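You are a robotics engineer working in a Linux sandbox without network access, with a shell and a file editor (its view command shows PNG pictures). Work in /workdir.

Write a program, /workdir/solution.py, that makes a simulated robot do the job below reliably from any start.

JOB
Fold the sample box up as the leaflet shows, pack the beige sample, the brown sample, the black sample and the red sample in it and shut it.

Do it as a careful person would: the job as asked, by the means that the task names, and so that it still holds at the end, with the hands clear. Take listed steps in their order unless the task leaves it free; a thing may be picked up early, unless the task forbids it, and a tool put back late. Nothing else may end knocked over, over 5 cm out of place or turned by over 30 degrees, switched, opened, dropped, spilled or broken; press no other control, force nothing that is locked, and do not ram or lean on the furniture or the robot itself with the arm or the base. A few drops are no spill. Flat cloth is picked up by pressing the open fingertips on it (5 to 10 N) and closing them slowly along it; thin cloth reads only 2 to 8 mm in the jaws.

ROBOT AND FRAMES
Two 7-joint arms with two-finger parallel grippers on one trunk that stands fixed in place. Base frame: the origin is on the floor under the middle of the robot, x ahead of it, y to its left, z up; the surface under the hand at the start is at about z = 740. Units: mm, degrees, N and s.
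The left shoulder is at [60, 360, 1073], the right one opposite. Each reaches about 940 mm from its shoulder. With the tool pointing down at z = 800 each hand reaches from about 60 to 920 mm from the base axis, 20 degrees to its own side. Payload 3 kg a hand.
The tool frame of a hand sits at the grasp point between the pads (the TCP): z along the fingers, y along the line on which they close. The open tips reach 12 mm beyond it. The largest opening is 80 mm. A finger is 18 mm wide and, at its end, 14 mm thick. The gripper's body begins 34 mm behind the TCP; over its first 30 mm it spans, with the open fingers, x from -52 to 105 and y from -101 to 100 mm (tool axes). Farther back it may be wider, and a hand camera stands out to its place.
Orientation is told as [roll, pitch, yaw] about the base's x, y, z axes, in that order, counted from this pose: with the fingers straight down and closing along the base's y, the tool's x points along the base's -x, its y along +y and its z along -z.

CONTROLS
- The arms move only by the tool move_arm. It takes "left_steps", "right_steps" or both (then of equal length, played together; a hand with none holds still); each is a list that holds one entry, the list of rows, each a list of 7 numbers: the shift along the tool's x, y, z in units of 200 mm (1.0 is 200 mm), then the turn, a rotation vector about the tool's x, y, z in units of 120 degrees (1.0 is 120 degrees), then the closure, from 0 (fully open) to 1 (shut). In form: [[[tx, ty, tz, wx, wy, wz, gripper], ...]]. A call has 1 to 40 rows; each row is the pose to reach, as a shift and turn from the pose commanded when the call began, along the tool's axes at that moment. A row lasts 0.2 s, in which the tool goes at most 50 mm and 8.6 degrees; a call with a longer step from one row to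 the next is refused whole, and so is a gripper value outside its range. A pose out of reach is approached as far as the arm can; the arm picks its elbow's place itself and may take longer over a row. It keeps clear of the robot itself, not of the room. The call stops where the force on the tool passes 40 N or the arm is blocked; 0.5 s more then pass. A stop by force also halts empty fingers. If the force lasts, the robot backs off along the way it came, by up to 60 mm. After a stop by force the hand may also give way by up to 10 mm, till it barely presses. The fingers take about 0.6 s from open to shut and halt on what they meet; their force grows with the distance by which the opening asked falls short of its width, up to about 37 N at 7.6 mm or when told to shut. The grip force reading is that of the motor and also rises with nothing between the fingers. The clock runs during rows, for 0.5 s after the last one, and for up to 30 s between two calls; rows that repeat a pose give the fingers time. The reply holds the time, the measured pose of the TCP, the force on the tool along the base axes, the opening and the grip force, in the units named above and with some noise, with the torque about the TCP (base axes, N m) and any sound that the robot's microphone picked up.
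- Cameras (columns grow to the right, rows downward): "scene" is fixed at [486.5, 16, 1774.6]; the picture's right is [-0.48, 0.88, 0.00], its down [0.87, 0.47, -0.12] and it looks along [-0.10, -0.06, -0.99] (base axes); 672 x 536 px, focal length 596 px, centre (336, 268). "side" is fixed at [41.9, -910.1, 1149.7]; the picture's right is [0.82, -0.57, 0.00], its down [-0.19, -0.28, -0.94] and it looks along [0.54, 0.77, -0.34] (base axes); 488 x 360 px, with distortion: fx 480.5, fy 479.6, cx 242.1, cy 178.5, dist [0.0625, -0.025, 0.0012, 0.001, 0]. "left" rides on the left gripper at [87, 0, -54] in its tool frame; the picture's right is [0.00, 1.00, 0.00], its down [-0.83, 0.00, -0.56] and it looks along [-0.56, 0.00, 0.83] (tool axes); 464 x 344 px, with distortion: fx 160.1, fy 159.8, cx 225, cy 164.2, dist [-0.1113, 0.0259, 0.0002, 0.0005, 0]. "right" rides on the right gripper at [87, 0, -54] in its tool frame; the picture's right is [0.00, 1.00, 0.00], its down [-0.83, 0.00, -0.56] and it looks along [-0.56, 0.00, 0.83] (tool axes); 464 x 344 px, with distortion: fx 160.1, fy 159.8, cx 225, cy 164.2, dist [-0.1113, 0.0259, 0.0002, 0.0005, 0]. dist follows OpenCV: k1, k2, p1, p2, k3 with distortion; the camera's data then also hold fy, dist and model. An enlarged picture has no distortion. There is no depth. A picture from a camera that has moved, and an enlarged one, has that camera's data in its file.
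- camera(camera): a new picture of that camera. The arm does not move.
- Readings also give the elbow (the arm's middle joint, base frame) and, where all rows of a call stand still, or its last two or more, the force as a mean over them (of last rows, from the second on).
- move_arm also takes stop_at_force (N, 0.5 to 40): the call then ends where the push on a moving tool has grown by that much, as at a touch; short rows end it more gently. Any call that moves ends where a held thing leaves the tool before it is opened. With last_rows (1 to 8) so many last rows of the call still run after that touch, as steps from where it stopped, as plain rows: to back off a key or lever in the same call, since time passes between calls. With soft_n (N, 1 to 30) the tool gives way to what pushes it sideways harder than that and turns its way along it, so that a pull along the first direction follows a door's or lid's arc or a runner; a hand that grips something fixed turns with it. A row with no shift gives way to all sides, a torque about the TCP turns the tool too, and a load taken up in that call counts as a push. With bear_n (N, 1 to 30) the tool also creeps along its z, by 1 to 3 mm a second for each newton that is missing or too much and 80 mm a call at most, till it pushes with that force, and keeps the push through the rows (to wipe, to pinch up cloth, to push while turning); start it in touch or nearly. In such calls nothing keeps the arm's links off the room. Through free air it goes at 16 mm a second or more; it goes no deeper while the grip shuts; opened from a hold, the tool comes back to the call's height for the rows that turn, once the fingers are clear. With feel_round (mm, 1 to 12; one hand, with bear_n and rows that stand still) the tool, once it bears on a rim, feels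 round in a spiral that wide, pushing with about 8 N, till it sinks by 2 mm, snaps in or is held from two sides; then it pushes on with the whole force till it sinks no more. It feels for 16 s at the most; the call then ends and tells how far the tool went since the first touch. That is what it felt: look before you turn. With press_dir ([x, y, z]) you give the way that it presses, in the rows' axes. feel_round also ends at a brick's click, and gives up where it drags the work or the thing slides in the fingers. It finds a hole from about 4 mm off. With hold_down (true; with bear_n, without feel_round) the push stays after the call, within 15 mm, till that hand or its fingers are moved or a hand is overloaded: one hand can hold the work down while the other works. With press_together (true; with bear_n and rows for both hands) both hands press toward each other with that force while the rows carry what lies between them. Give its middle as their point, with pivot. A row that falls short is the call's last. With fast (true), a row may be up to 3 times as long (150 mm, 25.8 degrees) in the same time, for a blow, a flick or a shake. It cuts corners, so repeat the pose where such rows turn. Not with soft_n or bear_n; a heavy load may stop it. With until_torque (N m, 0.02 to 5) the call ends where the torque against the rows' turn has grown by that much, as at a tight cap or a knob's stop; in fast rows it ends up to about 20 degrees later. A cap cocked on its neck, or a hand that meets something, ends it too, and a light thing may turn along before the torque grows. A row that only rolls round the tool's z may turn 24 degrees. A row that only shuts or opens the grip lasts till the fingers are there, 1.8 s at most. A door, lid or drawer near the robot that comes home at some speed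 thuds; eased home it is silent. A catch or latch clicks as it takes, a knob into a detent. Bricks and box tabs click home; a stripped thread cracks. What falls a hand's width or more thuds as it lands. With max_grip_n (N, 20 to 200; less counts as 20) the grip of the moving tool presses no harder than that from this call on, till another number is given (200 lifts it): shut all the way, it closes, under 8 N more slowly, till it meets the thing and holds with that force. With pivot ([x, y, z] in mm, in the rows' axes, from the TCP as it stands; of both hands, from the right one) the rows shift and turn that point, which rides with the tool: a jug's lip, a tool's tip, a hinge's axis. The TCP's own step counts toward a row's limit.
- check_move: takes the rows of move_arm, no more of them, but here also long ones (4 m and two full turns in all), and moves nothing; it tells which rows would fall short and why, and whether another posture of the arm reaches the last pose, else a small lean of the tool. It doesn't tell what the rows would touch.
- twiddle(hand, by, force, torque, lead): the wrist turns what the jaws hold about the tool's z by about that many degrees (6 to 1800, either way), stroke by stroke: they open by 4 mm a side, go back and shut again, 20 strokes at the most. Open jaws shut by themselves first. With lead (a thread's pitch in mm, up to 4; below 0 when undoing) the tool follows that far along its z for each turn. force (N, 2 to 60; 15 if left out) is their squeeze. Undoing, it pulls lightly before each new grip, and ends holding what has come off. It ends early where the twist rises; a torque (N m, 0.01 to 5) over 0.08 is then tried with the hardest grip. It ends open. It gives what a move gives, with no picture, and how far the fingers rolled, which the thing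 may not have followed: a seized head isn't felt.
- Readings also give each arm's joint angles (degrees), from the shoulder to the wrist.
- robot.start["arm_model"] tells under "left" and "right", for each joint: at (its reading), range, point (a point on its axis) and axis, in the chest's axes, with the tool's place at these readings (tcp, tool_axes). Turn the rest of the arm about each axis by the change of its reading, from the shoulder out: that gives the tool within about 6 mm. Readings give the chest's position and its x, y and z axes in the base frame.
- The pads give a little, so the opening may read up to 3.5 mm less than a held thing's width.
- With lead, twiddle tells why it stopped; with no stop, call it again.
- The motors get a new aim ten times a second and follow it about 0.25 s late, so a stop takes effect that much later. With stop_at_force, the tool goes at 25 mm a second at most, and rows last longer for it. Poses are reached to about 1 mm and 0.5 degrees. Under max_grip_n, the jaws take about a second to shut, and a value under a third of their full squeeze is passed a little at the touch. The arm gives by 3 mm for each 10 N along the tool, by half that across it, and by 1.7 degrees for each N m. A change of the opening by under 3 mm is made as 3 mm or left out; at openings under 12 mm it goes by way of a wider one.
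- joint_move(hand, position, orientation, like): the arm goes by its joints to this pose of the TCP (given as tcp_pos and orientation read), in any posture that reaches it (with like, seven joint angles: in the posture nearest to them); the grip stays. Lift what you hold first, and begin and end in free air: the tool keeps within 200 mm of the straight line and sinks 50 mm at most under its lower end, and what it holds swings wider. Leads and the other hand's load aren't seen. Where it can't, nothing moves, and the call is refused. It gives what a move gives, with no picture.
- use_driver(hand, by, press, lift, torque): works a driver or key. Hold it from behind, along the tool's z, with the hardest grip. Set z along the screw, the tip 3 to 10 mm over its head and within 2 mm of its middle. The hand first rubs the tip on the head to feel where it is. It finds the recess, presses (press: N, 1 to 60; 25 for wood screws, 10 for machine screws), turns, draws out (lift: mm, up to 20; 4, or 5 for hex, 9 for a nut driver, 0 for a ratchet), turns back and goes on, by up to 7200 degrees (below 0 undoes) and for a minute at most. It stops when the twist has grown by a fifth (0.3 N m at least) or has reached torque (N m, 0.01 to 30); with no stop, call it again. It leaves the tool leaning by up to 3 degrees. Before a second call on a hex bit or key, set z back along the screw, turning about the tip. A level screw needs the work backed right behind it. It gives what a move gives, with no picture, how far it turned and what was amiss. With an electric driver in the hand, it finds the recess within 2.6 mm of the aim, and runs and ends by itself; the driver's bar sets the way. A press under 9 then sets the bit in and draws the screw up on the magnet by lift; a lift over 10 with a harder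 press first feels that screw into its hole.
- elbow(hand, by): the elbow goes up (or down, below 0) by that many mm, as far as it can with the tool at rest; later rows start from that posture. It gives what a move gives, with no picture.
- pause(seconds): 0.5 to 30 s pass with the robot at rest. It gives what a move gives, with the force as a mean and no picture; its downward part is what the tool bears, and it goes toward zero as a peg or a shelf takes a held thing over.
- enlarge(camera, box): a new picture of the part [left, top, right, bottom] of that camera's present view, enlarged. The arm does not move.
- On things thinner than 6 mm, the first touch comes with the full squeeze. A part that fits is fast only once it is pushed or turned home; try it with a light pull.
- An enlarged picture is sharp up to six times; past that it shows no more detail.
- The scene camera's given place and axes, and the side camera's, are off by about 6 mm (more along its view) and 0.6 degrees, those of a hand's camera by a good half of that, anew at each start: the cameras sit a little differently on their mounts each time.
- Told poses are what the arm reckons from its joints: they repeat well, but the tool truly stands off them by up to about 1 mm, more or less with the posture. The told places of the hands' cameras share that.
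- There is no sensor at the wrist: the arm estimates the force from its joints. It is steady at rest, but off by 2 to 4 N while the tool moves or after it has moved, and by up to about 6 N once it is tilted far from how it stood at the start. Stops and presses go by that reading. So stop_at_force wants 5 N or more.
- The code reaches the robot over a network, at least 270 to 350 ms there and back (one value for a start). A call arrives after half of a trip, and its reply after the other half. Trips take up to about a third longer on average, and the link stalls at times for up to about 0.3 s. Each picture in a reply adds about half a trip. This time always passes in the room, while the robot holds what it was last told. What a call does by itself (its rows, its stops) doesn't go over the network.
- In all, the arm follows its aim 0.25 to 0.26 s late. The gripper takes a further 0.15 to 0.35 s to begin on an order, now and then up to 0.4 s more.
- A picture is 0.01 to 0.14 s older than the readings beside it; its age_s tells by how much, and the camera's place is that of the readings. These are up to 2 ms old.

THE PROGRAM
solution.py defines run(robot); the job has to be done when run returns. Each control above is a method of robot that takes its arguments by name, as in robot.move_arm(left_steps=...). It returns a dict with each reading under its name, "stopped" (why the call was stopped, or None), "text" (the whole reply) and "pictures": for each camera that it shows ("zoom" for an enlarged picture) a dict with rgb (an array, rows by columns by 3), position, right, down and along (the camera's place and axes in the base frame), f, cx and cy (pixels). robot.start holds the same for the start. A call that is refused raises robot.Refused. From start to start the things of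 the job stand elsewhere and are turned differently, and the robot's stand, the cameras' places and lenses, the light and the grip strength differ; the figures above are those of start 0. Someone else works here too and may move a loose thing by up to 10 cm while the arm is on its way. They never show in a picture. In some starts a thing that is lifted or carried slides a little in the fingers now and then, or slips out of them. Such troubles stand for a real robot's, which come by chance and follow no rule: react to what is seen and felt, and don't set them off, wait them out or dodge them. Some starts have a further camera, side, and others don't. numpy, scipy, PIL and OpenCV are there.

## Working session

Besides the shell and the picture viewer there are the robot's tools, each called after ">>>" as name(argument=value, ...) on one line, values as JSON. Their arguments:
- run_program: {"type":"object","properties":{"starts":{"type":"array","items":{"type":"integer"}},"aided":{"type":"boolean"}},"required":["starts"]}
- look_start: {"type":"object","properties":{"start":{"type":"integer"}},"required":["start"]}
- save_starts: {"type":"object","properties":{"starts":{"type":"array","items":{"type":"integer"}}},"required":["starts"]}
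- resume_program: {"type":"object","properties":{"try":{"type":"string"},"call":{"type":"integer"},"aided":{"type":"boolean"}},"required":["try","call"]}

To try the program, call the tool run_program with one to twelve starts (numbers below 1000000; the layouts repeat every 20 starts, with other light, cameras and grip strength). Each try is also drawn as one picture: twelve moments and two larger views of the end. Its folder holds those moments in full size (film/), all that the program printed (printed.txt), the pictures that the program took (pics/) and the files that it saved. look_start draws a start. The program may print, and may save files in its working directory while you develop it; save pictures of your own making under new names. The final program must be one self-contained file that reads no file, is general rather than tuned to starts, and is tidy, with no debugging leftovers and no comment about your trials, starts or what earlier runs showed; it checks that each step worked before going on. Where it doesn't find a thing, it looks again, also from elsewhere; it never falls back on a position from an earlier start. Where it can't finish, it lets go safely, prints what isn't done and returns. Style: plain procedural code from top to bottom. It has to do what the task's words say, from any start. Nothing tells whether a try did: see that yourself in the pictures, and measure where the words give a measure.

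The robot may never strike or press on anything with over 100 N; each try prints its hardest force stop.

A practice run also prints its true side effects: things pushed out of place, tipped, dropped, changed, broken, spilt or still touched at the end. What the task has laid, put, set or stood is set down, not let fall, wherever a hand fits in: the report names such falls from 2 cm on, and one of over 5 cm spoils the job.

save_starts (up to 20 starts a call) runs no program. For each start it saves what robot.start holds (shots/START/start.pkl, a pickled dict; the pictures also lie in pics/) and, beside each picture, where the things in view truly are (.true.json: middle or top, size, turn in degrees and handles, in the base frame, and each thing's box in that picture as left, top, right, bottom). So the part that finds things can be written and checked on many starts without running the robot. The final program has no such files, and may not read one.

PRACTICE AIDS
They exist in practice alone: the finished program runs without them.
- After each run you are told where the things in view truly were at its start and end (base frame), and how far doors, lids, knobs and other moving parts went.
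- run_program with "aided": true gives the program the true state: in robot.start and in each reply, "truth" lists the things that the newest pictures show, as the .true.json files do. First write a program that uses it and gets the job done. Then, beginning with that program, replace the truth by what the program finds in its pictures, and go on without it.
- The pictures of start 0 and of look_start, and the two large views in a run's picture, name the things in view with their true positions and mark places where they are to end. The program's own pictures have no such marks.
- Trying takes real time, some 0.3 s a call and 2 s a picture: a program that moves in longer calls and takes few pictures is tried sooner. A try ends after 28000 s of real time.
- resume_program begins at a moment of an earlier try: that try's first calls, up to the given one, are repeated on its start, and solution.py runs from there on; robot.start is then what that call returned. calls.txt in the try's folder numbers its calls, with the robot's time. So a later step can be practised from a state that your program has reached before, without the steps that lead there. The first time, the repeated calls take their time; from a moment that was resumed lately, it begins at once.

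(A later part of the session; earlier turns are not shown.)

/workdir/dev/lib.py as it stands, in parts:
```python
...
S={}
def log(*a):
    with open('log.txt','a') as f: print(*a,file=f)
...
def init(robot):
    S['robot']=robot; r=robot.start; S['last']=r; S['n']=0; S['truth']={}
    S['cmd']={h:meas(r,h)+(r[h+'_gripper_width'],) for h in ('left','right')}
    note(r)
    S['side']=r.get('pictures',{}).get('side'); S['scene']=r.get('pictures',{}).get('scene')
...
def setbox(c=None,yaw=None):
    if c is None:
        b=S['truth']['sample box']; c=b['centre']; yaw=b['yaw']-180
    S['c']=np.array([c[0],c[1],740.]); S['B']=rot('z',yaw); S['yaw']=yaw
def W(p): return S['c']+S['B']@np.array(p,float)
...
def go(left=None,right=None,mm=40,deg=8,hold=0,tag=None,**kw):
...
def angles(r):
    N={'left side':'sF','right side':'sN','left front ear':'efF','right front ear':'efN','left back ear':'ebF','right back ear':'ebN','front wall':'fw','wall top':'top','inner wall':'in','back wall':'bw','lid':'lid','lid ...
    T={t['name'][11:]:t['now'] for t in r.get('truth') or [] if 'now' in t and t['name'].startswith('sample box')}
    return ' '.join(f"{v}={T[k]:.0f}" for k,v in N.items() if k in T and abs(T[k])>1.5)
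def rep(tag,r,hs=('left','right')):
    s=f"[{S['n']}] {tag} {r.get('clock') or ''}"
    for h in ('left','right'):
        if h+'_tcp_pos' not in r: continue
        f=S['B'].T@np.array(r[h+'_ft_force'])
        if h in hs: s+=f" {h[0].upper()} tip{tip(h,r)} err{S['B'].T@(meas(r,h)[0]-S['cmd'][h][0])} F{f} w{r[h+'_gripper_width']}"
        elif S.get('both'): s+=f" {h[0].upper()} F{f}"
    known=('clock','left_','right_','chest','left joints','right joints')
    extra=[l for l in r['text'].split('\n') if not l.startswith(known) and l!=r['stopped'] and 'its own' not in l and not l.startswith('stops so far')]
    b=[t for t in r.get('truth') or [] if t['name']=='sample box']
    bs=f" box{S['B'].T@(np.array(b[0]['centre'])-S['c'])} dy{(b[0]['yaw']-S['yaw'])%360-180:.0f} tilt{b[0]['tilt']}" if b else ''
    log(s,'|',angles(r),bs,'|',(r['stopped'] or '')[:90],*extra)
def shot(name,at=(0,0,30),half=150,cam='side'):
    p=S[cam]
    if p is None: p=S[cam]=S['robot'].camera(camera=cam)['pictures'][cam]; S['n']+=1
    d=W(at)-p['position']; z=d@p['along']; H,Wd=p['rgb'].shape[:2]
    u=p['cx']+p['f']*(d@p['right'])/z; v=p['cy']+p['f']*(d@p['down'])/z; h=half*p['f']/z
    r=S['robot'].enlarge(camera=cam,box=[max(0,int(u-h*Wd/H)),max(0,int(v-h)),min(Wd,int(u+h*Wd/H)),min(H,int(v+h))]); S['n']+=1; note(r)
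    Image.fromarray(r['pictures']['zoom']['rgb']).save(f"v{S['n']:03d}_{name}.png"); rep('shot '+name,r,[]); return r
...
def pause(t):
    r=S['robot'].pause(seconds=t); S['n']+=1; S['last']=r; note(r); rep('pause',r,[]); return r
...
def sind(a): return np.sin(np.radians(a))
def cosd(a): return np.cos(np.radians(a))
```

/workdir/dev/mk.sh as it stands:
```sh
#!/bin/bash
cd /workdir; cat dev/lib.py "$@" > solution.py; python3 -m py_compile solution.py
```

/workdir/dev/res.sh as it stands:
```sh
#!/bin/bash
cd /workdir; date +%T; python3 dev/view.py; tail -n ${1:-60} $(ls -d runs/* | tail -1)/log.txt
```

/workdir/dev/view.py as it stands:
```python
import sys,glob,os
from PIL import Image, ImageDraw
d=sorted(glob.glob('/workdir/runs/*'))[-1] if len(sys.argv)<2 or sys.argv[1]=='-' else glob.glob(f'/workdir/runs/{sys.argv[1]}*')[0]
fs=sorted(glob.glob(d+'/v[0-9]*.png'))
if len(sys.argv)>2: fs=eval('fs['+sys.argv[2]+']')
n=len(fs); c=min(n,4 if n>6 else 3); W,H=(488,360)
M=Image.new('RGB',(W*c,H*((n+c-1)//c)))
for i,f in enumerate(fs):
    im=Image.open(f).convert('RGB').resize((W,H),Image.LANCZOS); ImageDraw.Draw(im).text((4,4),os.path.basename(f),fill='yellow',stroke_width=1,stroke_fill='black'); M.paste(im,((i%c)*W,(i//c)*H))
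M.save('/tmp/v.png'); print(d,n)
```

View /tmp/tops.png

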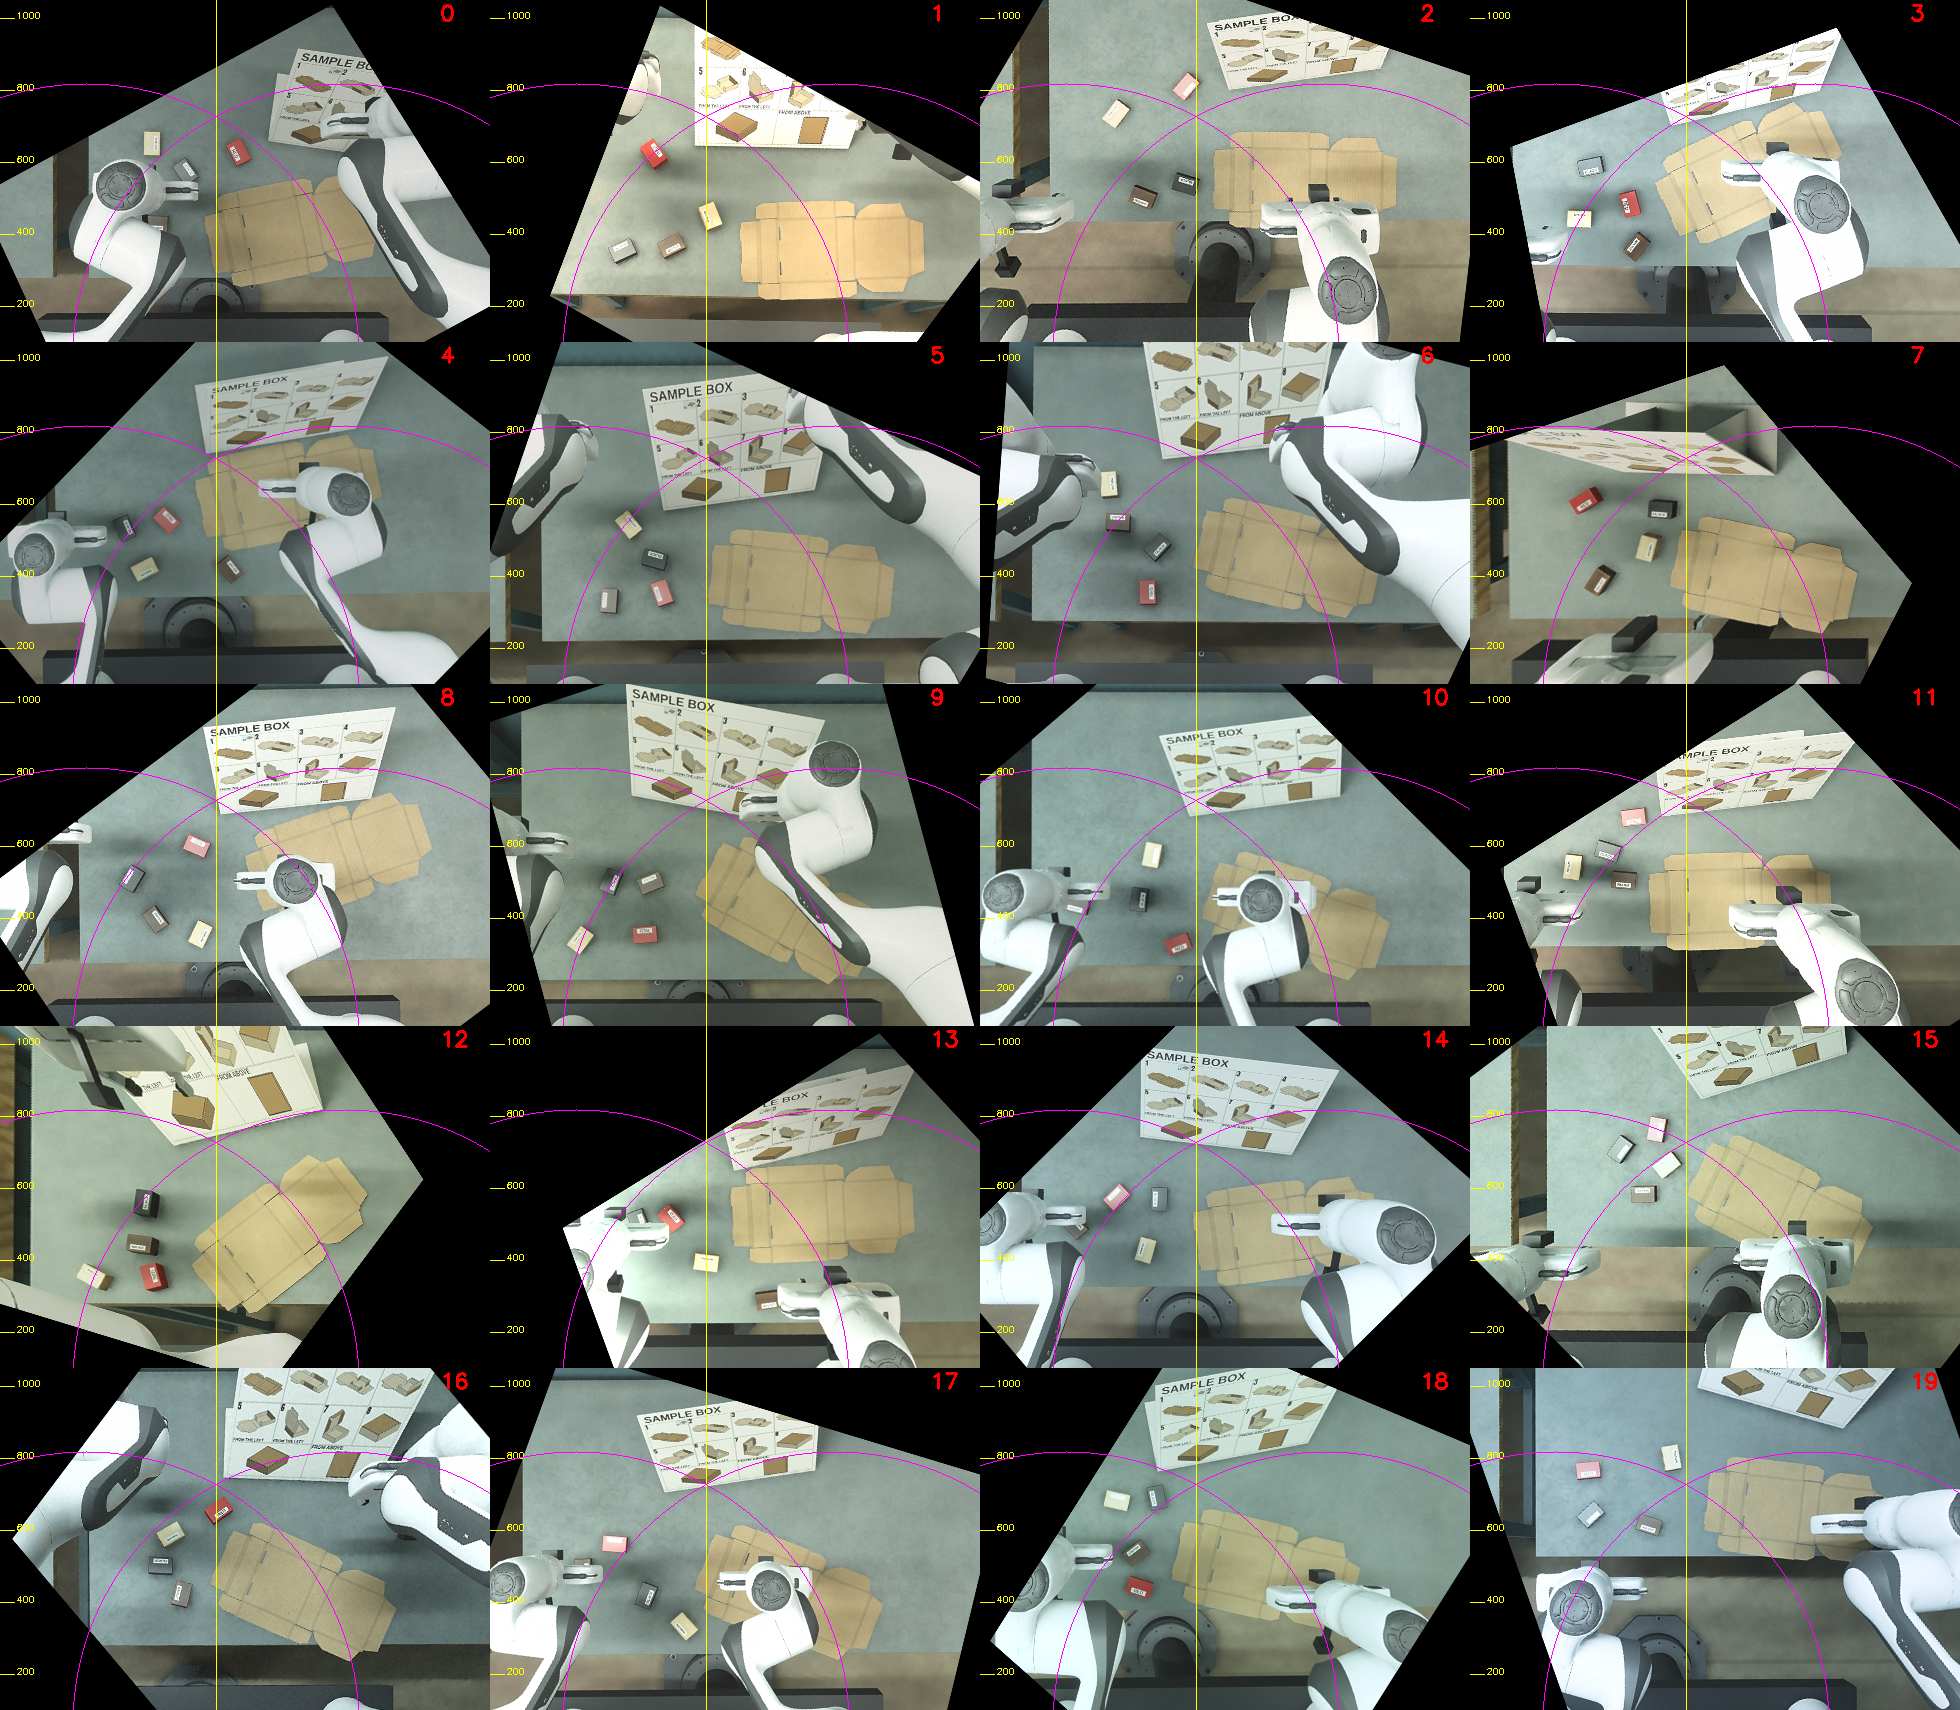

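```bash
cd /workdir; ls pics runs/00[2-5]*/ runs/00[2-5]*/pics 2>/dev/null | head -120; ls /tmp/*.png
```

```text
pics:

runs/002_start12/:
all.png
blank.png
calls.txt
film
film.png
pics
printed.txt
scene.png
solution.py
z0.png
z1.png
z2.png
z3.png
z4.png
z5.png
z6.png
z7.png

runs/002_start12/pics:
000_left.json
000_left.png
000_right.json
000_right.png
000_scene.json
000_scene.png
000_side.json
000_side.png
003_scene.json
003_scene.png
004_zoom.json
004_zoom.png
005_zoom.json
005_zoom.png
006_zoom.json
006_zoom.png
007_zoom.json
007_zoom.png
008_zoom.json
008_zoom.png
009_zoom.json
009_zoom.png
010_zoom.json
010_zoom.png
012_zoom.json
012_zoom.png
013_zoom.json
013_zoom.png
014_zoom.json
014_zoom.png

runs/003_start5/:
all.png
b0.png
b1.png
b2.png
b3.png
b4.png
b5.png
b6.png
b7.png
b8.png
blank.png
calls.txt
film
film.png
pics
printed.txt
scene.png
solution.py
z.pkl
z0.png
z1.png
z2.png
z3.png
z4.png
z5.png
z6.png
z7.png
z8.png

runs/003_start5/pics:
000_left.json
000_left.png
000_right.json
000_right.png
000_scene.json
000_scene.png
000_side.json
000_side.png
002_scene.json
002_scene.png
003_zoom.json
003_zoom.png
004_zoom.json
004_zoom.png
005_zoom.json
005_zoom.png
006_zoom.json
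006_zoom.png
007_zoom.json
007_zoom.png
008_zoom.json
008_zoom.png
009_zoom.json
009_zoom.png
010_zoom.json
010_zoom.png
012_zoom.json
012_zoom.png
013_zoom.json
013_zoom.png
014_zoom.json
014_zoom.png
015_zoom.json
015_zoom.png
016_zoom.json
016_zoom.png
/tmp/blank.png
/tmp/g.png
/tmp/leaf.png
/tmp/m0.png
/tmp/m1.png
/tmp/s.png
/tmp/tops.png
/tmp/v.png
```

View /tmp/leaf.png

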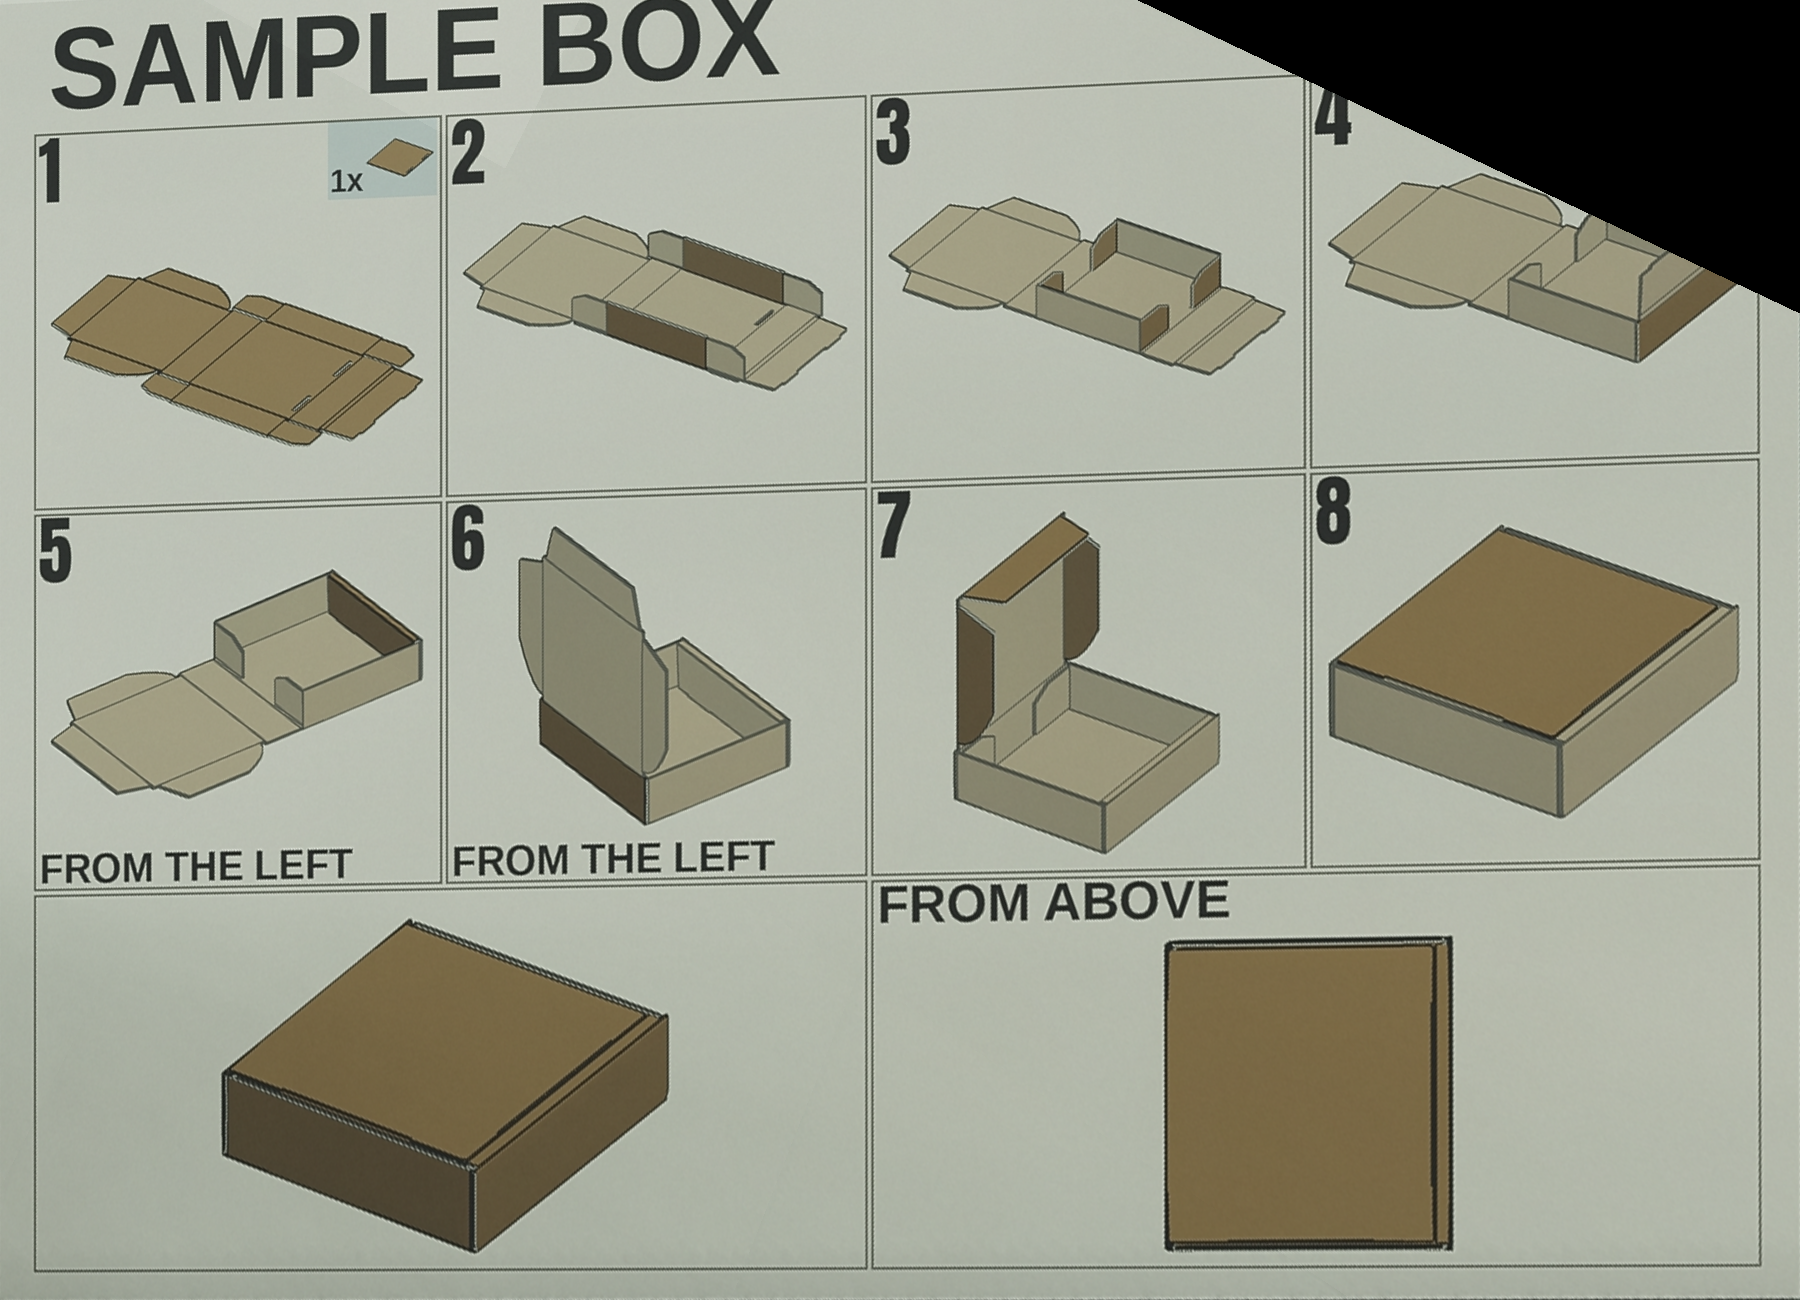

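```bash
cd /workdir
python3 - <<'E'
s=open('dev/lib.py').read()
s=s.replace('''    log(s,'|',angles(r)''','''    if 'left_joint angles' in r:
        with open('joints.txt','a') as f: print(S['n'],*[v for h in ('left','right') for k in ('_tcp_pos','_orientation','_joint angles','_elbow') for v in r[h+k]],file=f)
    log(s,'|',angles(r)''')
s=s.replace('''w{r[h+'_gripper_width']}"''','''w{r[h+'_gripper_width']} g{r[h+'_grip_force']:.0f}"''')
s+='''
def fork(hinge,n,u,z,phi,w,s=1):
    "pivot (inner finger's back corner) at hinge+u*n, height z; outer finger raised by phi; s: sign of tool y along n"
    n=np.array(n,float); Z=np.array([0,0,1.])
    ey=n*cosd(phi)+Z*sind(phi); ez=n*sind(phi)-Z*cosd(phi)
    T=np.array(hinge,float)+n*u+Z*z+(w/2+14)*ey
    Rw=S['B']@np.c_[np.cross(s*ey,ez),s*ey,ez]
    return (W(T)-12*Rw[:,2],Rw,w)
def arc(d,L,th,h):
    "gap and tilt that put the edge of a panel L long at th on the outer pad, h above the tip"
    E=np.array([d+L*cosd(th),L*sind(th)-1.3]); q=np.sqrt(E@E-h*h)
    return np.degrees(np.arctan2(E[1],E[0])-np.arctan2(h,q)),q-14
'''
open('dev/lib.py','w').write(s)
E
cat > dev/e1.py <<'E'
def run(robot):
    init(robot); setbox()
    H=[86.6,0,0]; n=[1,0,0]; s=-1; d=43
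    F=lambda z,phi,w: fork(H,n,-d,z,phi,w,s)
    go(right=F(120,0,80),tag='above')
    go(right=F(8,-0.5,80),hold=1,tag='low')
    go(right=F(-4,-0.5,80),mm=4,hold=2,tag='press')
    go(right=F(-4,-0.5,73),hold=4,tag='squeeze')
    for th in (15,30,45,55):
        phi,w=arc(d,47,th,1)
        go(right=F(-4,phi,w-3),deg=3,hold=1,tag=f'th{th} phi{phi:.0f} w{w:.0f}')
        if th==30: shot('p1',(60,0,30),90)
    go(right=F(-4,3,80),deg=4,hold=2,tag='rel')
    for th in (22,45,70):
        phi,w=arc(d,47,th,14)
        go(right=F(-4,phi,w-2),deg=3,hold=2,tag=f'th{th} phi{phi:.0f} w{w:.0f}')
    shot('p2',(60,0,30),90)
    for w in (45,35,25,18):
        go(right=F(-4,28,w),deg=3,mm=2,hold=2,tag=f'w{w}')
    shot('p3',(60,0,30),90)
    go(right=F(-4,20,70),deg=3,mm=5,hold=2,tag='rel')
    go(right=F(-4,28,18),deg=3,mm=5,hold=2,tag='again')
    pause(20)
    go(right=F(-4,20,70),deg=3,mm=5,hold=2,tag='rel')
    go(right=F(60,10,70),tag='up')
E
dev/mk.sh dev/e1.py
```

```text
(no output)
```

>>> run_program(starts=[17], aided=true)

```text
start 17: the program ran to its end; ended at 58 s after 24 calls; force stops 2, the hardest at 40 N; side effects: none; picture: runs/012_start17/film.png
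truly, at the start (base frame, mm): sample box middle [467.0, -171.0, 741.0], turned 159.0 degrees; sample middle [358.0, 53.0, 749.0], turned -139.0 degrees; sample box inside top [467.0, -173.0, 743.0], turned 159.0 degrees; sample middle [510.0, 329.0, 749.0], turned 1.0 degrees; sample middle [441.0, 157.0, 749.0], turned -22.0 degrees; sample middle [583.0, 243.0, 749.0], turned 85.0 degrees; sample box left side middle [570.0, -212.0, 741.0], turned to 0.0 degrees (shut 90.0, open 0.0); sample box front wall middle [506.0, -73.0, 741.0], turned to -0.0 degrees (shut 90.0, open 0.0); sample box wall top middle [516.0, -48.0, 741.0], turned to -0.0 degrees (shut 90.0, open 0.0); sample box left front ear middle [609.0, -111.0, 741.0], turned to -0.0 degrees (shut 90.0, open 0.0); sample box back wall middle [429.0, -269.0, 741.0], turned to -0.0 degrees (shut 90.0, open 0.0); sample box inner wall middle [525.0, -24.0, 741.0], turned to 0.0 degrees (shut 90.0, open 0.0); sample box right side middle [365.0, -131.0, 741.0], turned to 0.0 degrees (shut 90.0, open 0.0); sample box left back ear middle [532.0, -309.0, 741.0], turned to 0.0 degrees (shut 90.0, open 0.0); sample box right front ear middle [404.0, -31.0, 741.0], turned to -0.0 degrees (shut 90.0, open 0.0); sample box right back ear middle [327.0, -229.0, 741.0], turned to 0.0 degrees (shut 90.0, open 0.0)
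truly, at the end (base frame, mm): sample box middle [465.0, -168.0, 741.0], turned 159.0 degrees; sample middle [358.0, 53.0, 749.0], turned -139.0 degrees; sample box inside top [464.0, -170.0, 743.0], turned 159.0 degrees; sample middle [510.0, 329.0, 749.0], turned 1.0 degrees; sample middle [441.0, 157.0, 749.0], turned -22.0 degrees; sample middle [583.0, 243.0, 749.0], turned 85.0 degrees; sample box left side middle [568.0, -208.0, 742.0], turned to 1.0 degrees (shut 90.0, open 0.0); sample box left back ear middle [529.0, -306.0, 742.0], turned to 0.5 degrees (shut 90.0, open 0.0); sample box left front ear middle [606.0, -108.0, 742.0], turned to 0.1 degrees (shut 90.0, open 0.0); sample box back wall middle [427.0, -266.0, 742.0], turned to 0.0 degrees (shut 90.0, open 0.0); sample box front wall middle [503.0, -70.0, 742.0], turned to 0.0 degrees (shut 90.0, open 0.0); sample box wall top middle [513.0, -45.0, 742.0], turned to -0.0 degrees (shut 90.0, open 0.0); sample box inner wall middle [522.0, -21.0, 742.0], turned to -0.0 degrees (shut 90.0, open 0.0); sample box right side middle [362.0, -128.0, 742.0], turned to 0.2 degrees (shut 90.0, open 0.0); sample box left lid wing middle [483.0, -399.0, 742.0], turned to 0.1 degrees (shut 90.0, open 0.0); sample box lid middle [390.0, -360.0, 742.0], turned to -0.0 degrees (shut 90.0, open 0.0)
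truly, parts that move: sample box left side turns from 90 (shut) to 0 (open) degrees: 0 at the start, 0 to 1 on the way, 1 at the end; sample box front wall turns from 90 (shut) to 0 (open) degrees: -0 at the start, -0 to 0.1 on the way, 0 at the end; sample box wall top turns from 90 (shut) to 0 (open) degrees: -0 at the start, -0 to -0 on the way, -0 at the end; sample box left front ear turns from 90 (shut) to 0 (open) degrees: -0 at the start, -0 to 0.1 on the way, 0.1 at the end; sample box back wall turns from 90 (shut) to 0 (open) degrees: -0 at the start, -0 to 0.1 on the way, 0 at the end; sample box inner wall turns from 90 (shut) to 0 (open) degrees: 0 at the start, 0 to 0 on the way, -0 at the end; sample box right side turns from 90 (shut) to 0 (open) degrees: 0 at the start, 0 to 0.2 on the way, 0.2 at the end; sample box left back ear turns from 90 (shut) to 0 (open) degrees: 0 at the start, 0 to 0.5 on the way, 0.5 at the end
```

```bash
cd /workdir; dev/res.sh
```

```text
22:32:24
/workdir/runs/012_start17 3
[1] above 2.5 R tip[ 98.2  -0.7 120. ] err[ 0.6 -0.7  0. ] F[-1.3 -0.6 -1.7] w79.9 g0 |   box[0. 0. 1.] dy0 tilt0 | 
[2] low 4.1 R tip[97.7 -0.5  7.3] err[ 0.1 -0.5 -0.2] F[-1.8 -0.5 -0.5] w79.9 g0 |   box[0. 0. 1.] dy0 tilt0 | 
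[3] press 5.8 R tip[98.  -0.4  1.4] err[ 0.6 -0.4  5.9] F[-4.  -4.3 15.4] w79.9 g0 |   box[0.9 0.4 1. ] dy0 tilt0 | 
[4] squeeze 7.6 R tip[96.1  0.2  1.7] err[2.1 0.1 6.1] F[ 0.4 -2.8 13.7] w74.5 g2 |   box[0. 0. 1.] dy0 tilt0 | 
[5] th15 phi6 w75 9.2 R tip[94.5  0.   6.9] err[ 1.3 -0.1  5.3] F[ 1.6 -3.1 12.8] w72.1 g0 |   box[0. 0. 1.] dy0 tilt0 | 
[6] th30 phi14 w73 10.8 R tip[91.7  0.  12.9] err[ 1. -0.  5.] F[-0.8 -3.6 10.6] w68.3 g0 |   box[0. 0. 1.] dy0 tilt0 | 
[7] shot p1  |   box[0. 0. 1.] dy0 tilt0 | 
[8] th45 phi22 w69 13.4 R tip[87.7 -0.1 18.5] err[ 0.8 -0.2  5. ] F[ 2.2 -3.4 11.2] w63.6 g0 |   box[0. 0. 1.] dy0 tilt0 | 
[9] th55 phi27 w65 14.8 R tip[85.3  0.2 22.1] err[1.6 0.2 5.5] F[ 2.2 -3.4 14.1] w62.6 g0 |   box[0. 0. 1.] dy0 tilt0 | 
[10] rel 17.4 R tip[97.2  0.9  4.1] err[-0.1  0.9  5.3] F[-4.4 -0.4 12.1] w79.9 g0 |   box[-1.3  0.6  1. ] dy0 tilt0 | 
[11] th22 phi2 w73 18.7 R tip[93.2  0.9  3.3] err[0.2 0.9 6. ] F[-3.  -2.2 15.1] w71.7 g1 |   box[-1.3  0.6  1. ] dy0 tilt0 | 
[12] th45 phi13 w67 20.7 R tip[89.5  1.  11.6] err[0.5 0.9 5.1] F[-0.  -2.2 12.4] w64.9 g0 |   box[-1.3  0.6  1. ] dy0 tilt0 | 
[13] th70 phi25 w58 22.7 R tip[82.9  0.5 18.5] err[1.4 0.5 4.9] F[ 0.4 -0.9 11.8] w53.7 g0 |   box[0. 0. 1.] dy0 tilt0 | 
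[14] shot p2  |   box[0. 0. 1.] dy0 tilt0 | 
[15] w45 25.2 R tip[77.8  0.3 19. ] err[2.  0.3 5.9] F[ 3.7 -0.3 11.9] w45.6 g0 |   box[0. 0. 1.] dy0 tilt0 | 
[16] w35 27.0 R tip[73.1  0.3 16.1] err[1.7 0.2 5.3] F[ 2.  -1.1 14. ] w32.6 g0 |   box[0.9 0.4 1. ] dy0 tilt0 | 
[17] w25 28.8 R tip[69.2  0.5 13.6] err[2.2 0.5 5.2] F[ 3.5 -3.5 13.8] w22.8 g0 |   box[0.9 0.4 1. ] dy0 tilt0 | 
[18] w18 30.4 R tip[64.9  0.1 12. ] err[1.  0.1 5.2] F[-0.9 -0.5 14.1] w16.0 g0 |   box[0. 0. 1.] dy0 tilt0 | 
[19] shot p3  |   box[0. 0. 1.] dy0 tilt0 | 
[20] rel 32.6 R tip[79.9  0.9 19.4] err[0. 0. 0.] F[-0.6 -2.1  8.6] w60.5 g0 |   box[-5.7  1.   1. ] dy0 tilt0 | stopped in row 5 (right hand): the force on the tool passed its limit at 40 N (the reading
[21] again 34.8 R tip[64.8  1.6 11.4] err[0.8 1.6 4.5] F[ 2.2 -1.2 16.9] w15.0 g0 |   box[-0.7  1.9  1. ] dy0 tilt0 | 
[22] pause 55.6 |   box[-0.7  1.9  1. ] dy0 tilt0 | 
[23] rel 56.9 R tip[73.5  1.3 18. ] err[0. 0. 0.] F[-0.1 -3.6  7.2] w43.2 g0 |   box[-4.8  1.4  1. ] dy0 tilt0 | stopped in row 3 (right hand): the force on the tool passed its limit at 40 N (the reading
[24] up 58.3 R tip[90.8 -0.2 65.8] err[-1.1 -0.1 -2.7] F[-0.6 -2.1  0.3] w69.7 g0 |   box[-2.9  2.1  1. ] dy0 tilt0 | 
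```

View /tmp/v.png

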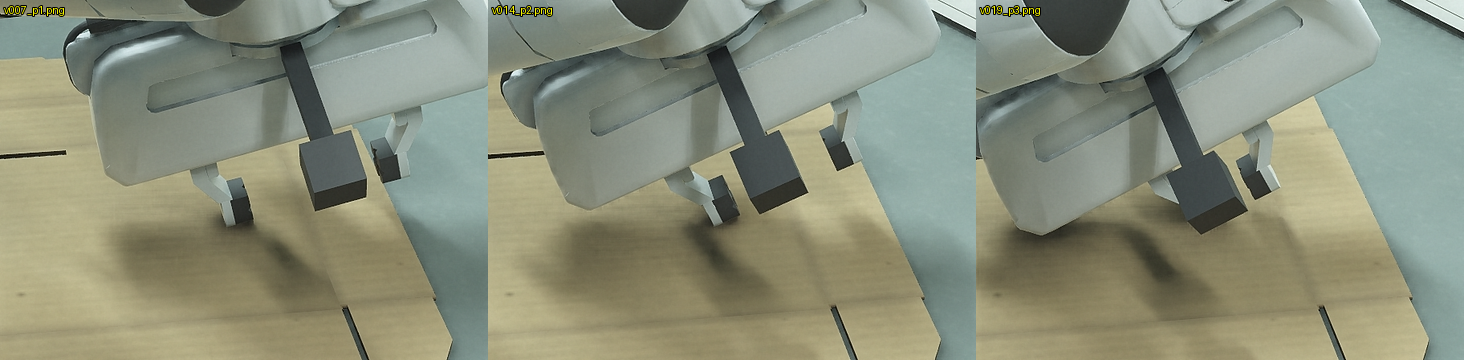

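```bash
cd /workdir; cat > dev/e1.py <<'E'
def run(robot):
    init(robot); setbox()
    H=[86.6,0,0]; n=[1,0,0]; s=-1; d=43
    def F(z,phi,w,sq=0):
        p=fork(H,n,-d,z,phi,w,s); return (p[0],p[1],w-sq)
    go(right=F(120,0,80),tag='above')
    go(right=F(8,-0.5,80),hold=1,tag='low')
    Z=-7
    go(right=F(Z,-0.5,80),mm=4,hold=2,tag='press')
    go(right=F(Z,-0.5,76,10),hold=5,max_grip_n=20,tag='squeeze')
    for th in (15,30,45,55):
        phi,w=arc(d,47,th,1)
        go(right=F(Z,phi,w,10),deg=3,hold=1,tag=f'th{th} phi{phi:.0f} w{w:.0f}')
        if th==30: shot('p1',(60,0,30),90)
    go(right=F(Z,phi,w,w-80),hold=3,tag='open')
    go(right=F(Z,2,80),deg=4,hold=2,tag='rel')
    for th in (22,45,70):
        phi,w=arc(d,47,th,14)
        go(right=F(Z,phi,w,8),deg=3,hold=2,tag=f'th{th} phi{phi:.0f} w{w:.0f}')
    shot('p2',(60,0,30),90)
    for w in (45,35,25,18):
        go(right=F(Z,26,w,3),deg=3,mm=2,hold=2,tag=f'w{w}')
    shot('p3',(60,0,30),90)
    go(right=F(Z,18,18,3),deg=3,tag='untilt')
    go(right=F(Z,15,70),deg=3,mm=5,hold=2,tag='rel')
    go(right=F(Z,26,50),deg=3,mm=5,hold=2,tag='again')
    go(right=F(Z,26,18,3),deg=3,mm=5,hold=2,tag='again')
    pause(20)
    go(right=F(Z,18,18,3),deg=3,tag='untilt')
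    go(right=F(Z,15,70),deg=3,mm=5,hold=2,tag='rel')
    go(right=F(60,10,70),tag='up')
E
dev/mk.sh dev/e1.py
```

```text
(no output)
```

>>> run_program(starts=[17], aided=true)

```text
start 17: the program ran to its end; ended at 65 s after 28 calls; force stops 4, the hardest at 40 N; side effects: none; picture: runs/013_start17/film.png
truly, at the start (base frame, mm): sample box middle [467.0, -171.0, 741.0], turned 159.0 degrees; sample middle [358.0, 53.0, 749.0], turned -139.0 degrees; sample box inside top [467.0, -173.0, 743.0], turned 159.0 degrees; sample middle [510.0, 329.0, 749.0], turned 1.0 degrees; sample middle [441.0, 157.0, 749.0], turned -22.0 degrees; sample middle [583.0, 243.0, 749.0], turned 85.0 degrees; sample box left side middle [570.0, -212.0, 741.0], turned to 0.0 degrees (shut 90.0, open 0.0); sample box front wall middle [506.0, -73.0, 741.0], turned to -0.0 degrees (shut 90.0, open 0.0); sample box wall top middle [516.0, -48.0, 741.0], turned to -0.0 degrees (shut 90.0, open 0.0); sample box left front ear middle [609.0, -111.0, 741.0], turned to -0.0 degrees (shut 90.0, open 0.0); sample box back wall middle [429.0, -269.0, 741.0], turned to -0.0 degrees (shut 90.0, open 0.0); sample box inner wall middle [525.0, -24.0, 741.0], turned to 0.0 degrees (shut 90.0, open 0.0); sample box right side middle [365.0, -131.0, 741.0], turned to 0.0 degrees (shut 90.0, open 0.0); sample box left back ear middle [532.0, -309.0, 741.0], turned to 0.0 degrees (shut 90.0, open 0.0); sample box right front ear middle [404.0, -31.0, 741.0], turned to -0.0 degrees (shut 90.0, open 0.0); sample box right back ear middle [327.0, -229.0, 741.0], turned to 0.0 degrees (shut 90.0, open 0.0)
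truly, at the end (base frame, mm): sample box middle [457.0, -166.0, 741.0], turned 159.0 degrees; sample middle [358.0, 53.0, 749.0], turned -139.0 degrees; sample box inside top [456.0, -168.0, 743.0], turned 159.0 degrees; sample middle [510.0, 329.0, 749.0], turned 1.0 degrees; sample middle [441.0, 157.0, 749.0], turned -22.0 degrees; sample middle [583.0, 243.0, 749.0], turned 85.0 degrees; sample box left side middle [560.0, -206.0, 742.0], turned to 0.8 degrees (shut 90.0, open 0.0); sample box left back ear middle [522.0, -303.0, 742.0], turned to 0.6 degrees (shut 90.0, open 0.0); sample box left front ear middle [598.0, -105.0, 742.0], turned to 0.2 degrees (shut 90.0, open 0.0); sample box back wall middle [419.0, -265.0, 742.0], turned to 0.0 degrees (shut 90.0, open 0.0); sample box front wall middle [494.0, -68.0, 742.0], turned to 0.1 degrees (shut 90.0, open 0.0); sample box wall top middle [504.0, -43.0, 742.0], turned to -0.0 degrees (shut 90.0, open 0.0); sample box inner wall middle [513.0, -18.0, 742.0], turned to -0.0 degrees (shut 90.0, open 0.0); sample box left lid wing middle [476.0, -397.0, 742.0], turned to 0.2 degrees (shut 90.0, open 0.0); sample box right side middle [354.0, -127.0, 742.0], turned to 0.3 degrees (shut 90.0, open 0.0); sample box lid middle [384.0, -358.0, 742.0], turned to -0.0 degrees (shut 90.0, open 0.0)
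truly, parts that move: sample box left side turns from 90 (shut) to 0 (open) degrees: 0 at the start, 0 to 0.8 on the way, 0.8 at the end; sample box front wall turns from 90 (shut) to 0 (open) degrees: -0 at the start, -0 to 0.2 on the way, 0.1 at the end; sample box wall top turns from 90 (shut) to 0 (open) degrees: -0 at the start, -0 to -0 on the way, -0 at the end; sample box left front ear turns from 90 (shut) to 0 (open) degrees: -0 at the start, -0 to 0.2 on the way, 0.2 at the end; sample box back wall turns from 90 (shut) to 0 (open) degrees: -0 at the start, -0 to 0.1 on the way, 0 at the end; sample box inner wall turns from 90 (shut) to 0 (open) degrees: 0 at the start, 0 to 0 on the way, -0 at the end; sample box right side turns from 90 (shut) to 0 (open) degrees: 0 at the start, 0 to 0.3 on the way, 0.3 at the end; sample box left back ear turns from 90 (shut) to 0 (open) degrees: 0 at the start, 0 to 0.6 on the way, 0.6 at the end
```

```bash
cd /workdir; dev/res.sh
```

```text
22:34:43
/workdir/runs/013_start17 3
[1] above 2.5 R tip[ 97.9  -0.4 119.8] err[ 0.4 -0.4 -0.2] F[-1.7 -0.1 -1.3] w79.9 g0 |   box[0. 0. 1.] dy0 tilt0 | 
[2] low 4.0 R tip[97.7 -0.5  7.7] err[ 0.1 -0.5  0.2] F[-1.6 -0.6 -0.4] w79.9 g0 |   box[0. 0. 1.] dy0 tilt0 | 
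[3] press 6.0 R tip[98.  -0.2  1.3] err[ 0.6 -0.2  8.8] F[-5.  -5.7 22. ] w79.9 g0 |   box[0.9 0.4 1. ] dy0 tilt0 | 
[4] squeeze 7.2 R tip[98.6  0.4  1.7] err[0. 0. 0.] F[ 0.2 -2.9  1.5] w66.0 g0 |   box[-3.2 -0.1  1. ] dy0 tilt0 | stopped in row 2 (right hand): the force on the tool passed its limit at 40 N (the reading
[5] th15 phi6 w75 8.8 R tip[97.6  0.5  6.5] err[2.9 0.5 7.8] F[ 2.2 -5.2 18.2] w64.6 g0 |   box[-3.2 -0.1  1. ] dy0 tilt0 | 
[6] th30 phi14 w73 10.8 R tip[92.8  0.9 11.6] err[0.5 0.9 6.3] F[-0.7 -2.3 16.7] w60.2 g0 |   box[-4.5  0.4  1. ] dy0 tilt0 | 
[7] shot p1  |   box[-5.4  0.1  1. ] dy0 tilt0 | 
[8] th45 phi22 w69 13.0 R tip[89.1  0.9 17.3] err[0.7 0.8 6.1] F[ 1.7 -2.5 14. ] w56.4 g0 |   box[-5.4  0.1  1. ] dy0 tilt0 | 
[9] th55 phi27 w65 14.3 R tip[86.8  0.4 20.6] err[1.7 0.3 6.3] F[ 2.9 -2.6 13.5] w55.8 g0 |   box[-5.4  0.1  1. ] dy0 tilt0 | 
[10] open 17.3 R tip[87.9  1.  26. ] err[ 3.   0.9 11.7] F[ 3.  -1.1  9.4] w77.9 g0 |   box[-13.9   0.    1. ] dy1 tilt0 | 
[11] rel 19.9 R tip[95.5  2.1  3.3] err[-1.9  2.1  8.4] F[-8.  -1.5 21.3] w79.9 g1 |   box[-13.    0.4   1. ] dy1 tilt0 | 
[12] th22 phi2 w73 21.3 R tip[92.9  2.3  3.1] err[-1.   2.2  8.8] F[-6.4 -0.7 21.6] w66.3 g2 |   box[-9.8  0.5  1. ] dy1 tilt0 | 
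[13] th45 phi13 w67 23.2 R tip[89.4  2.1 10.6] err[-0.6  2.1  6.9] F[-3.2 -0.9 16.7] w59.5 g0 |   box[-8.9  0.9  1. ] dy1 tilt0 | 
[14] th70 phi25 w58 25.2 R tip[82.3  1.8 17.3] err[-0.1  1.7  6.3] F[ 1.  -1.5 14.2] w47.6 g0 |   box[-7.6  0.3  1. ] dy1 tilt0 | 
[15] shot p2  |   box[-7.6  0.3  1. ] dy1 tilt0 | 
[16] w45 27.7 R tip[78.2  1.5 15.9] err[1.8 1.4 6.9] F[ 5.6 -1.9 18.3] w38.8 g0 |   box[-7.6  0.3  1. ] dy1 tilt0 | 
[17] w35 29.5 R tip[72.5  1.6 13.9] err[0.6 1.5 7.1] F[ 1.3 -2.1 17.5] w28.9 g0 |   box[-8.5 -0.1  1. ] dy0 tilt0 | 
[18] w25 31.3 R tip[68.8  1.6 11.6] err[1.4 1.6 7. ] F[ 3.2 -2.3 17.2] w19.4 g0 |   box[-7.6  0.3  1. ] dy1 tilt0 | 
[19] w18 32.9 R tip[65.4  1.8  9.8] err[1.1 1.8 6.7] F[ 3.4 -2.3 19.3] w12.2 g0 |   box[-7.6  0.3  1. ] dy0 tilt0 | 
[20] shot p3  |   box[-7.6  0.3  1. ] dy0 tilt0 | 
[21] untilt 34.8 R tip[66.6  1.8  7.6] err[1.1 1.7 7.5] F[ 0.2 -2.  18.7] w13.3 g0 |   box[-8.5 -0.1  1. ] dy1 tilt0 | 
[22] rel 36.7 R tip[84.8  2.9 14.9] err[0. 0. 0.] F[ 1.1 -1.5  6.2] w69.4 g0 |   box[-17.4   0.8   1. ] dy1 tilt0 | stopped in row 6 (right hand): the force on the tool passed its limit at 40 N (the reading
[23] again 38.7 R tip[77.1  2.2 16.9] err[-1.5  2.1  6.8] F[-4.1 -0.2 23.2] w47.9 g0 |   box[-13.    0.4   1. ] dy0 tilt0 | 
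[24] again 40.0 R tip[74.6  1.9 15.9] err[0. 0. 0.] F[ 0.7 -1.8  6.9] w33.7 g0 |   box[-8.9  0.9  1. ] dy0 tilt0 | stopped in row 3 (right hand): the force on the tool passed its limit at 40 N (the reading
[25] pause 60.8 |   box[-8.9  0.9  1. ] dy0 tilt0 | 
[26] untilt 62.1 R tip[67.7  1.3  6.6] err[2.2 1.2 6.5] F[ 5.  -2.1 24.2] w11.2 g0 |   box[-6.3 -0.3  1. ] dy0 tilt0 | 
[27] rel 63.5 R tip[74.7  1.4 11.9] err[0. 0. 0.] F[-2.1 -2.7 10. ] w41.8 g0 |   box[-13.9   0.    1. ] dy0 tilt0 | stopped in row 3 (right hand): the force on the tool passed its limit at 40 N (the reading
[28] up 64.7 R tip[91.3 -0.2 66.5] err[-0.7 -0.3 -2. ] F[-0.6  0.2  1.2] w70.4 g0 |   box[-11.1   1.1   1. ] dy0 tilt0 | 
```

```bash
cd /workdir; cat > dev/e1.py <<'E'
def run(robot):
    init(robot); setbox()
    H=[86.6,0,0]; n=[1,0,0]; s=-1; d=44
    def F(z,phi,w,cmd=None):
        p=fork(H,n,-d,z,phi,w,s); return (p[0],p[1],w if cmd is None else cmd)
    go(right=F(120,0,80),tag='above')
    go(right=F(8,-1,80),hold=1,tag='low')
    Z=-4.5
    go(right=F(Z,-1,80),mm=4,hold=2,tag='press')
    r=go(right=F(Z,-1,78,0),hold=5,max_grip_n=20,tag='squeeze')
    for th in (15,30,45,60):
        phi,w=arc(d,47,th,1)
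        go(right=F(Z,phi,w,0),deg=3,hold=1,tag=f'th{th} phi{phi:.0f} w{w:.0f}')
        if th==30: shot('p1',(60,0,30),90)
    phi,w=arc(d,47,28,1)
    go(right=F(Z,phi,w,0),deg=3,hold=1,tag='back')
    go(right=F(Z,phi,78,80),hold=3,tag='open')
    Z=-2.5
    go(right=F(Z,2,80),deg=4,hold=2,tag='rel')
    for th in (24,45,70):
        phi,w=arc(d,47,th,15)
        go(right=F(Z,phi,w,w-3),deg=3,mm=2,hold=2,tag=f'th{th} phi{phi:.0f} w{w:.0f}')
    shot('p2',(60,0,30),90)
    for w in (45,35,25,18):
        go(right=F(Z,26,w),deg=3,mm=1.7,hold=2,tag=f'w{w}')
    shot('p3',(60,0,30),90)
    go(right=F(Z,20,65),deg=3,mm=1.7,hold=2,tag='rel')
    go(right=F(Z,26,18),deg=3,mm=1.7,hold=2,tag='again')
    pause(20)
    go(right=F(Z,20,65),deg=3,mm=1.7,hold=2,tag='rel')
    go(right=F(60,10,70),tag='up')
E
dev/mk.sh dev/e1.py
```

```text
(no output)
```

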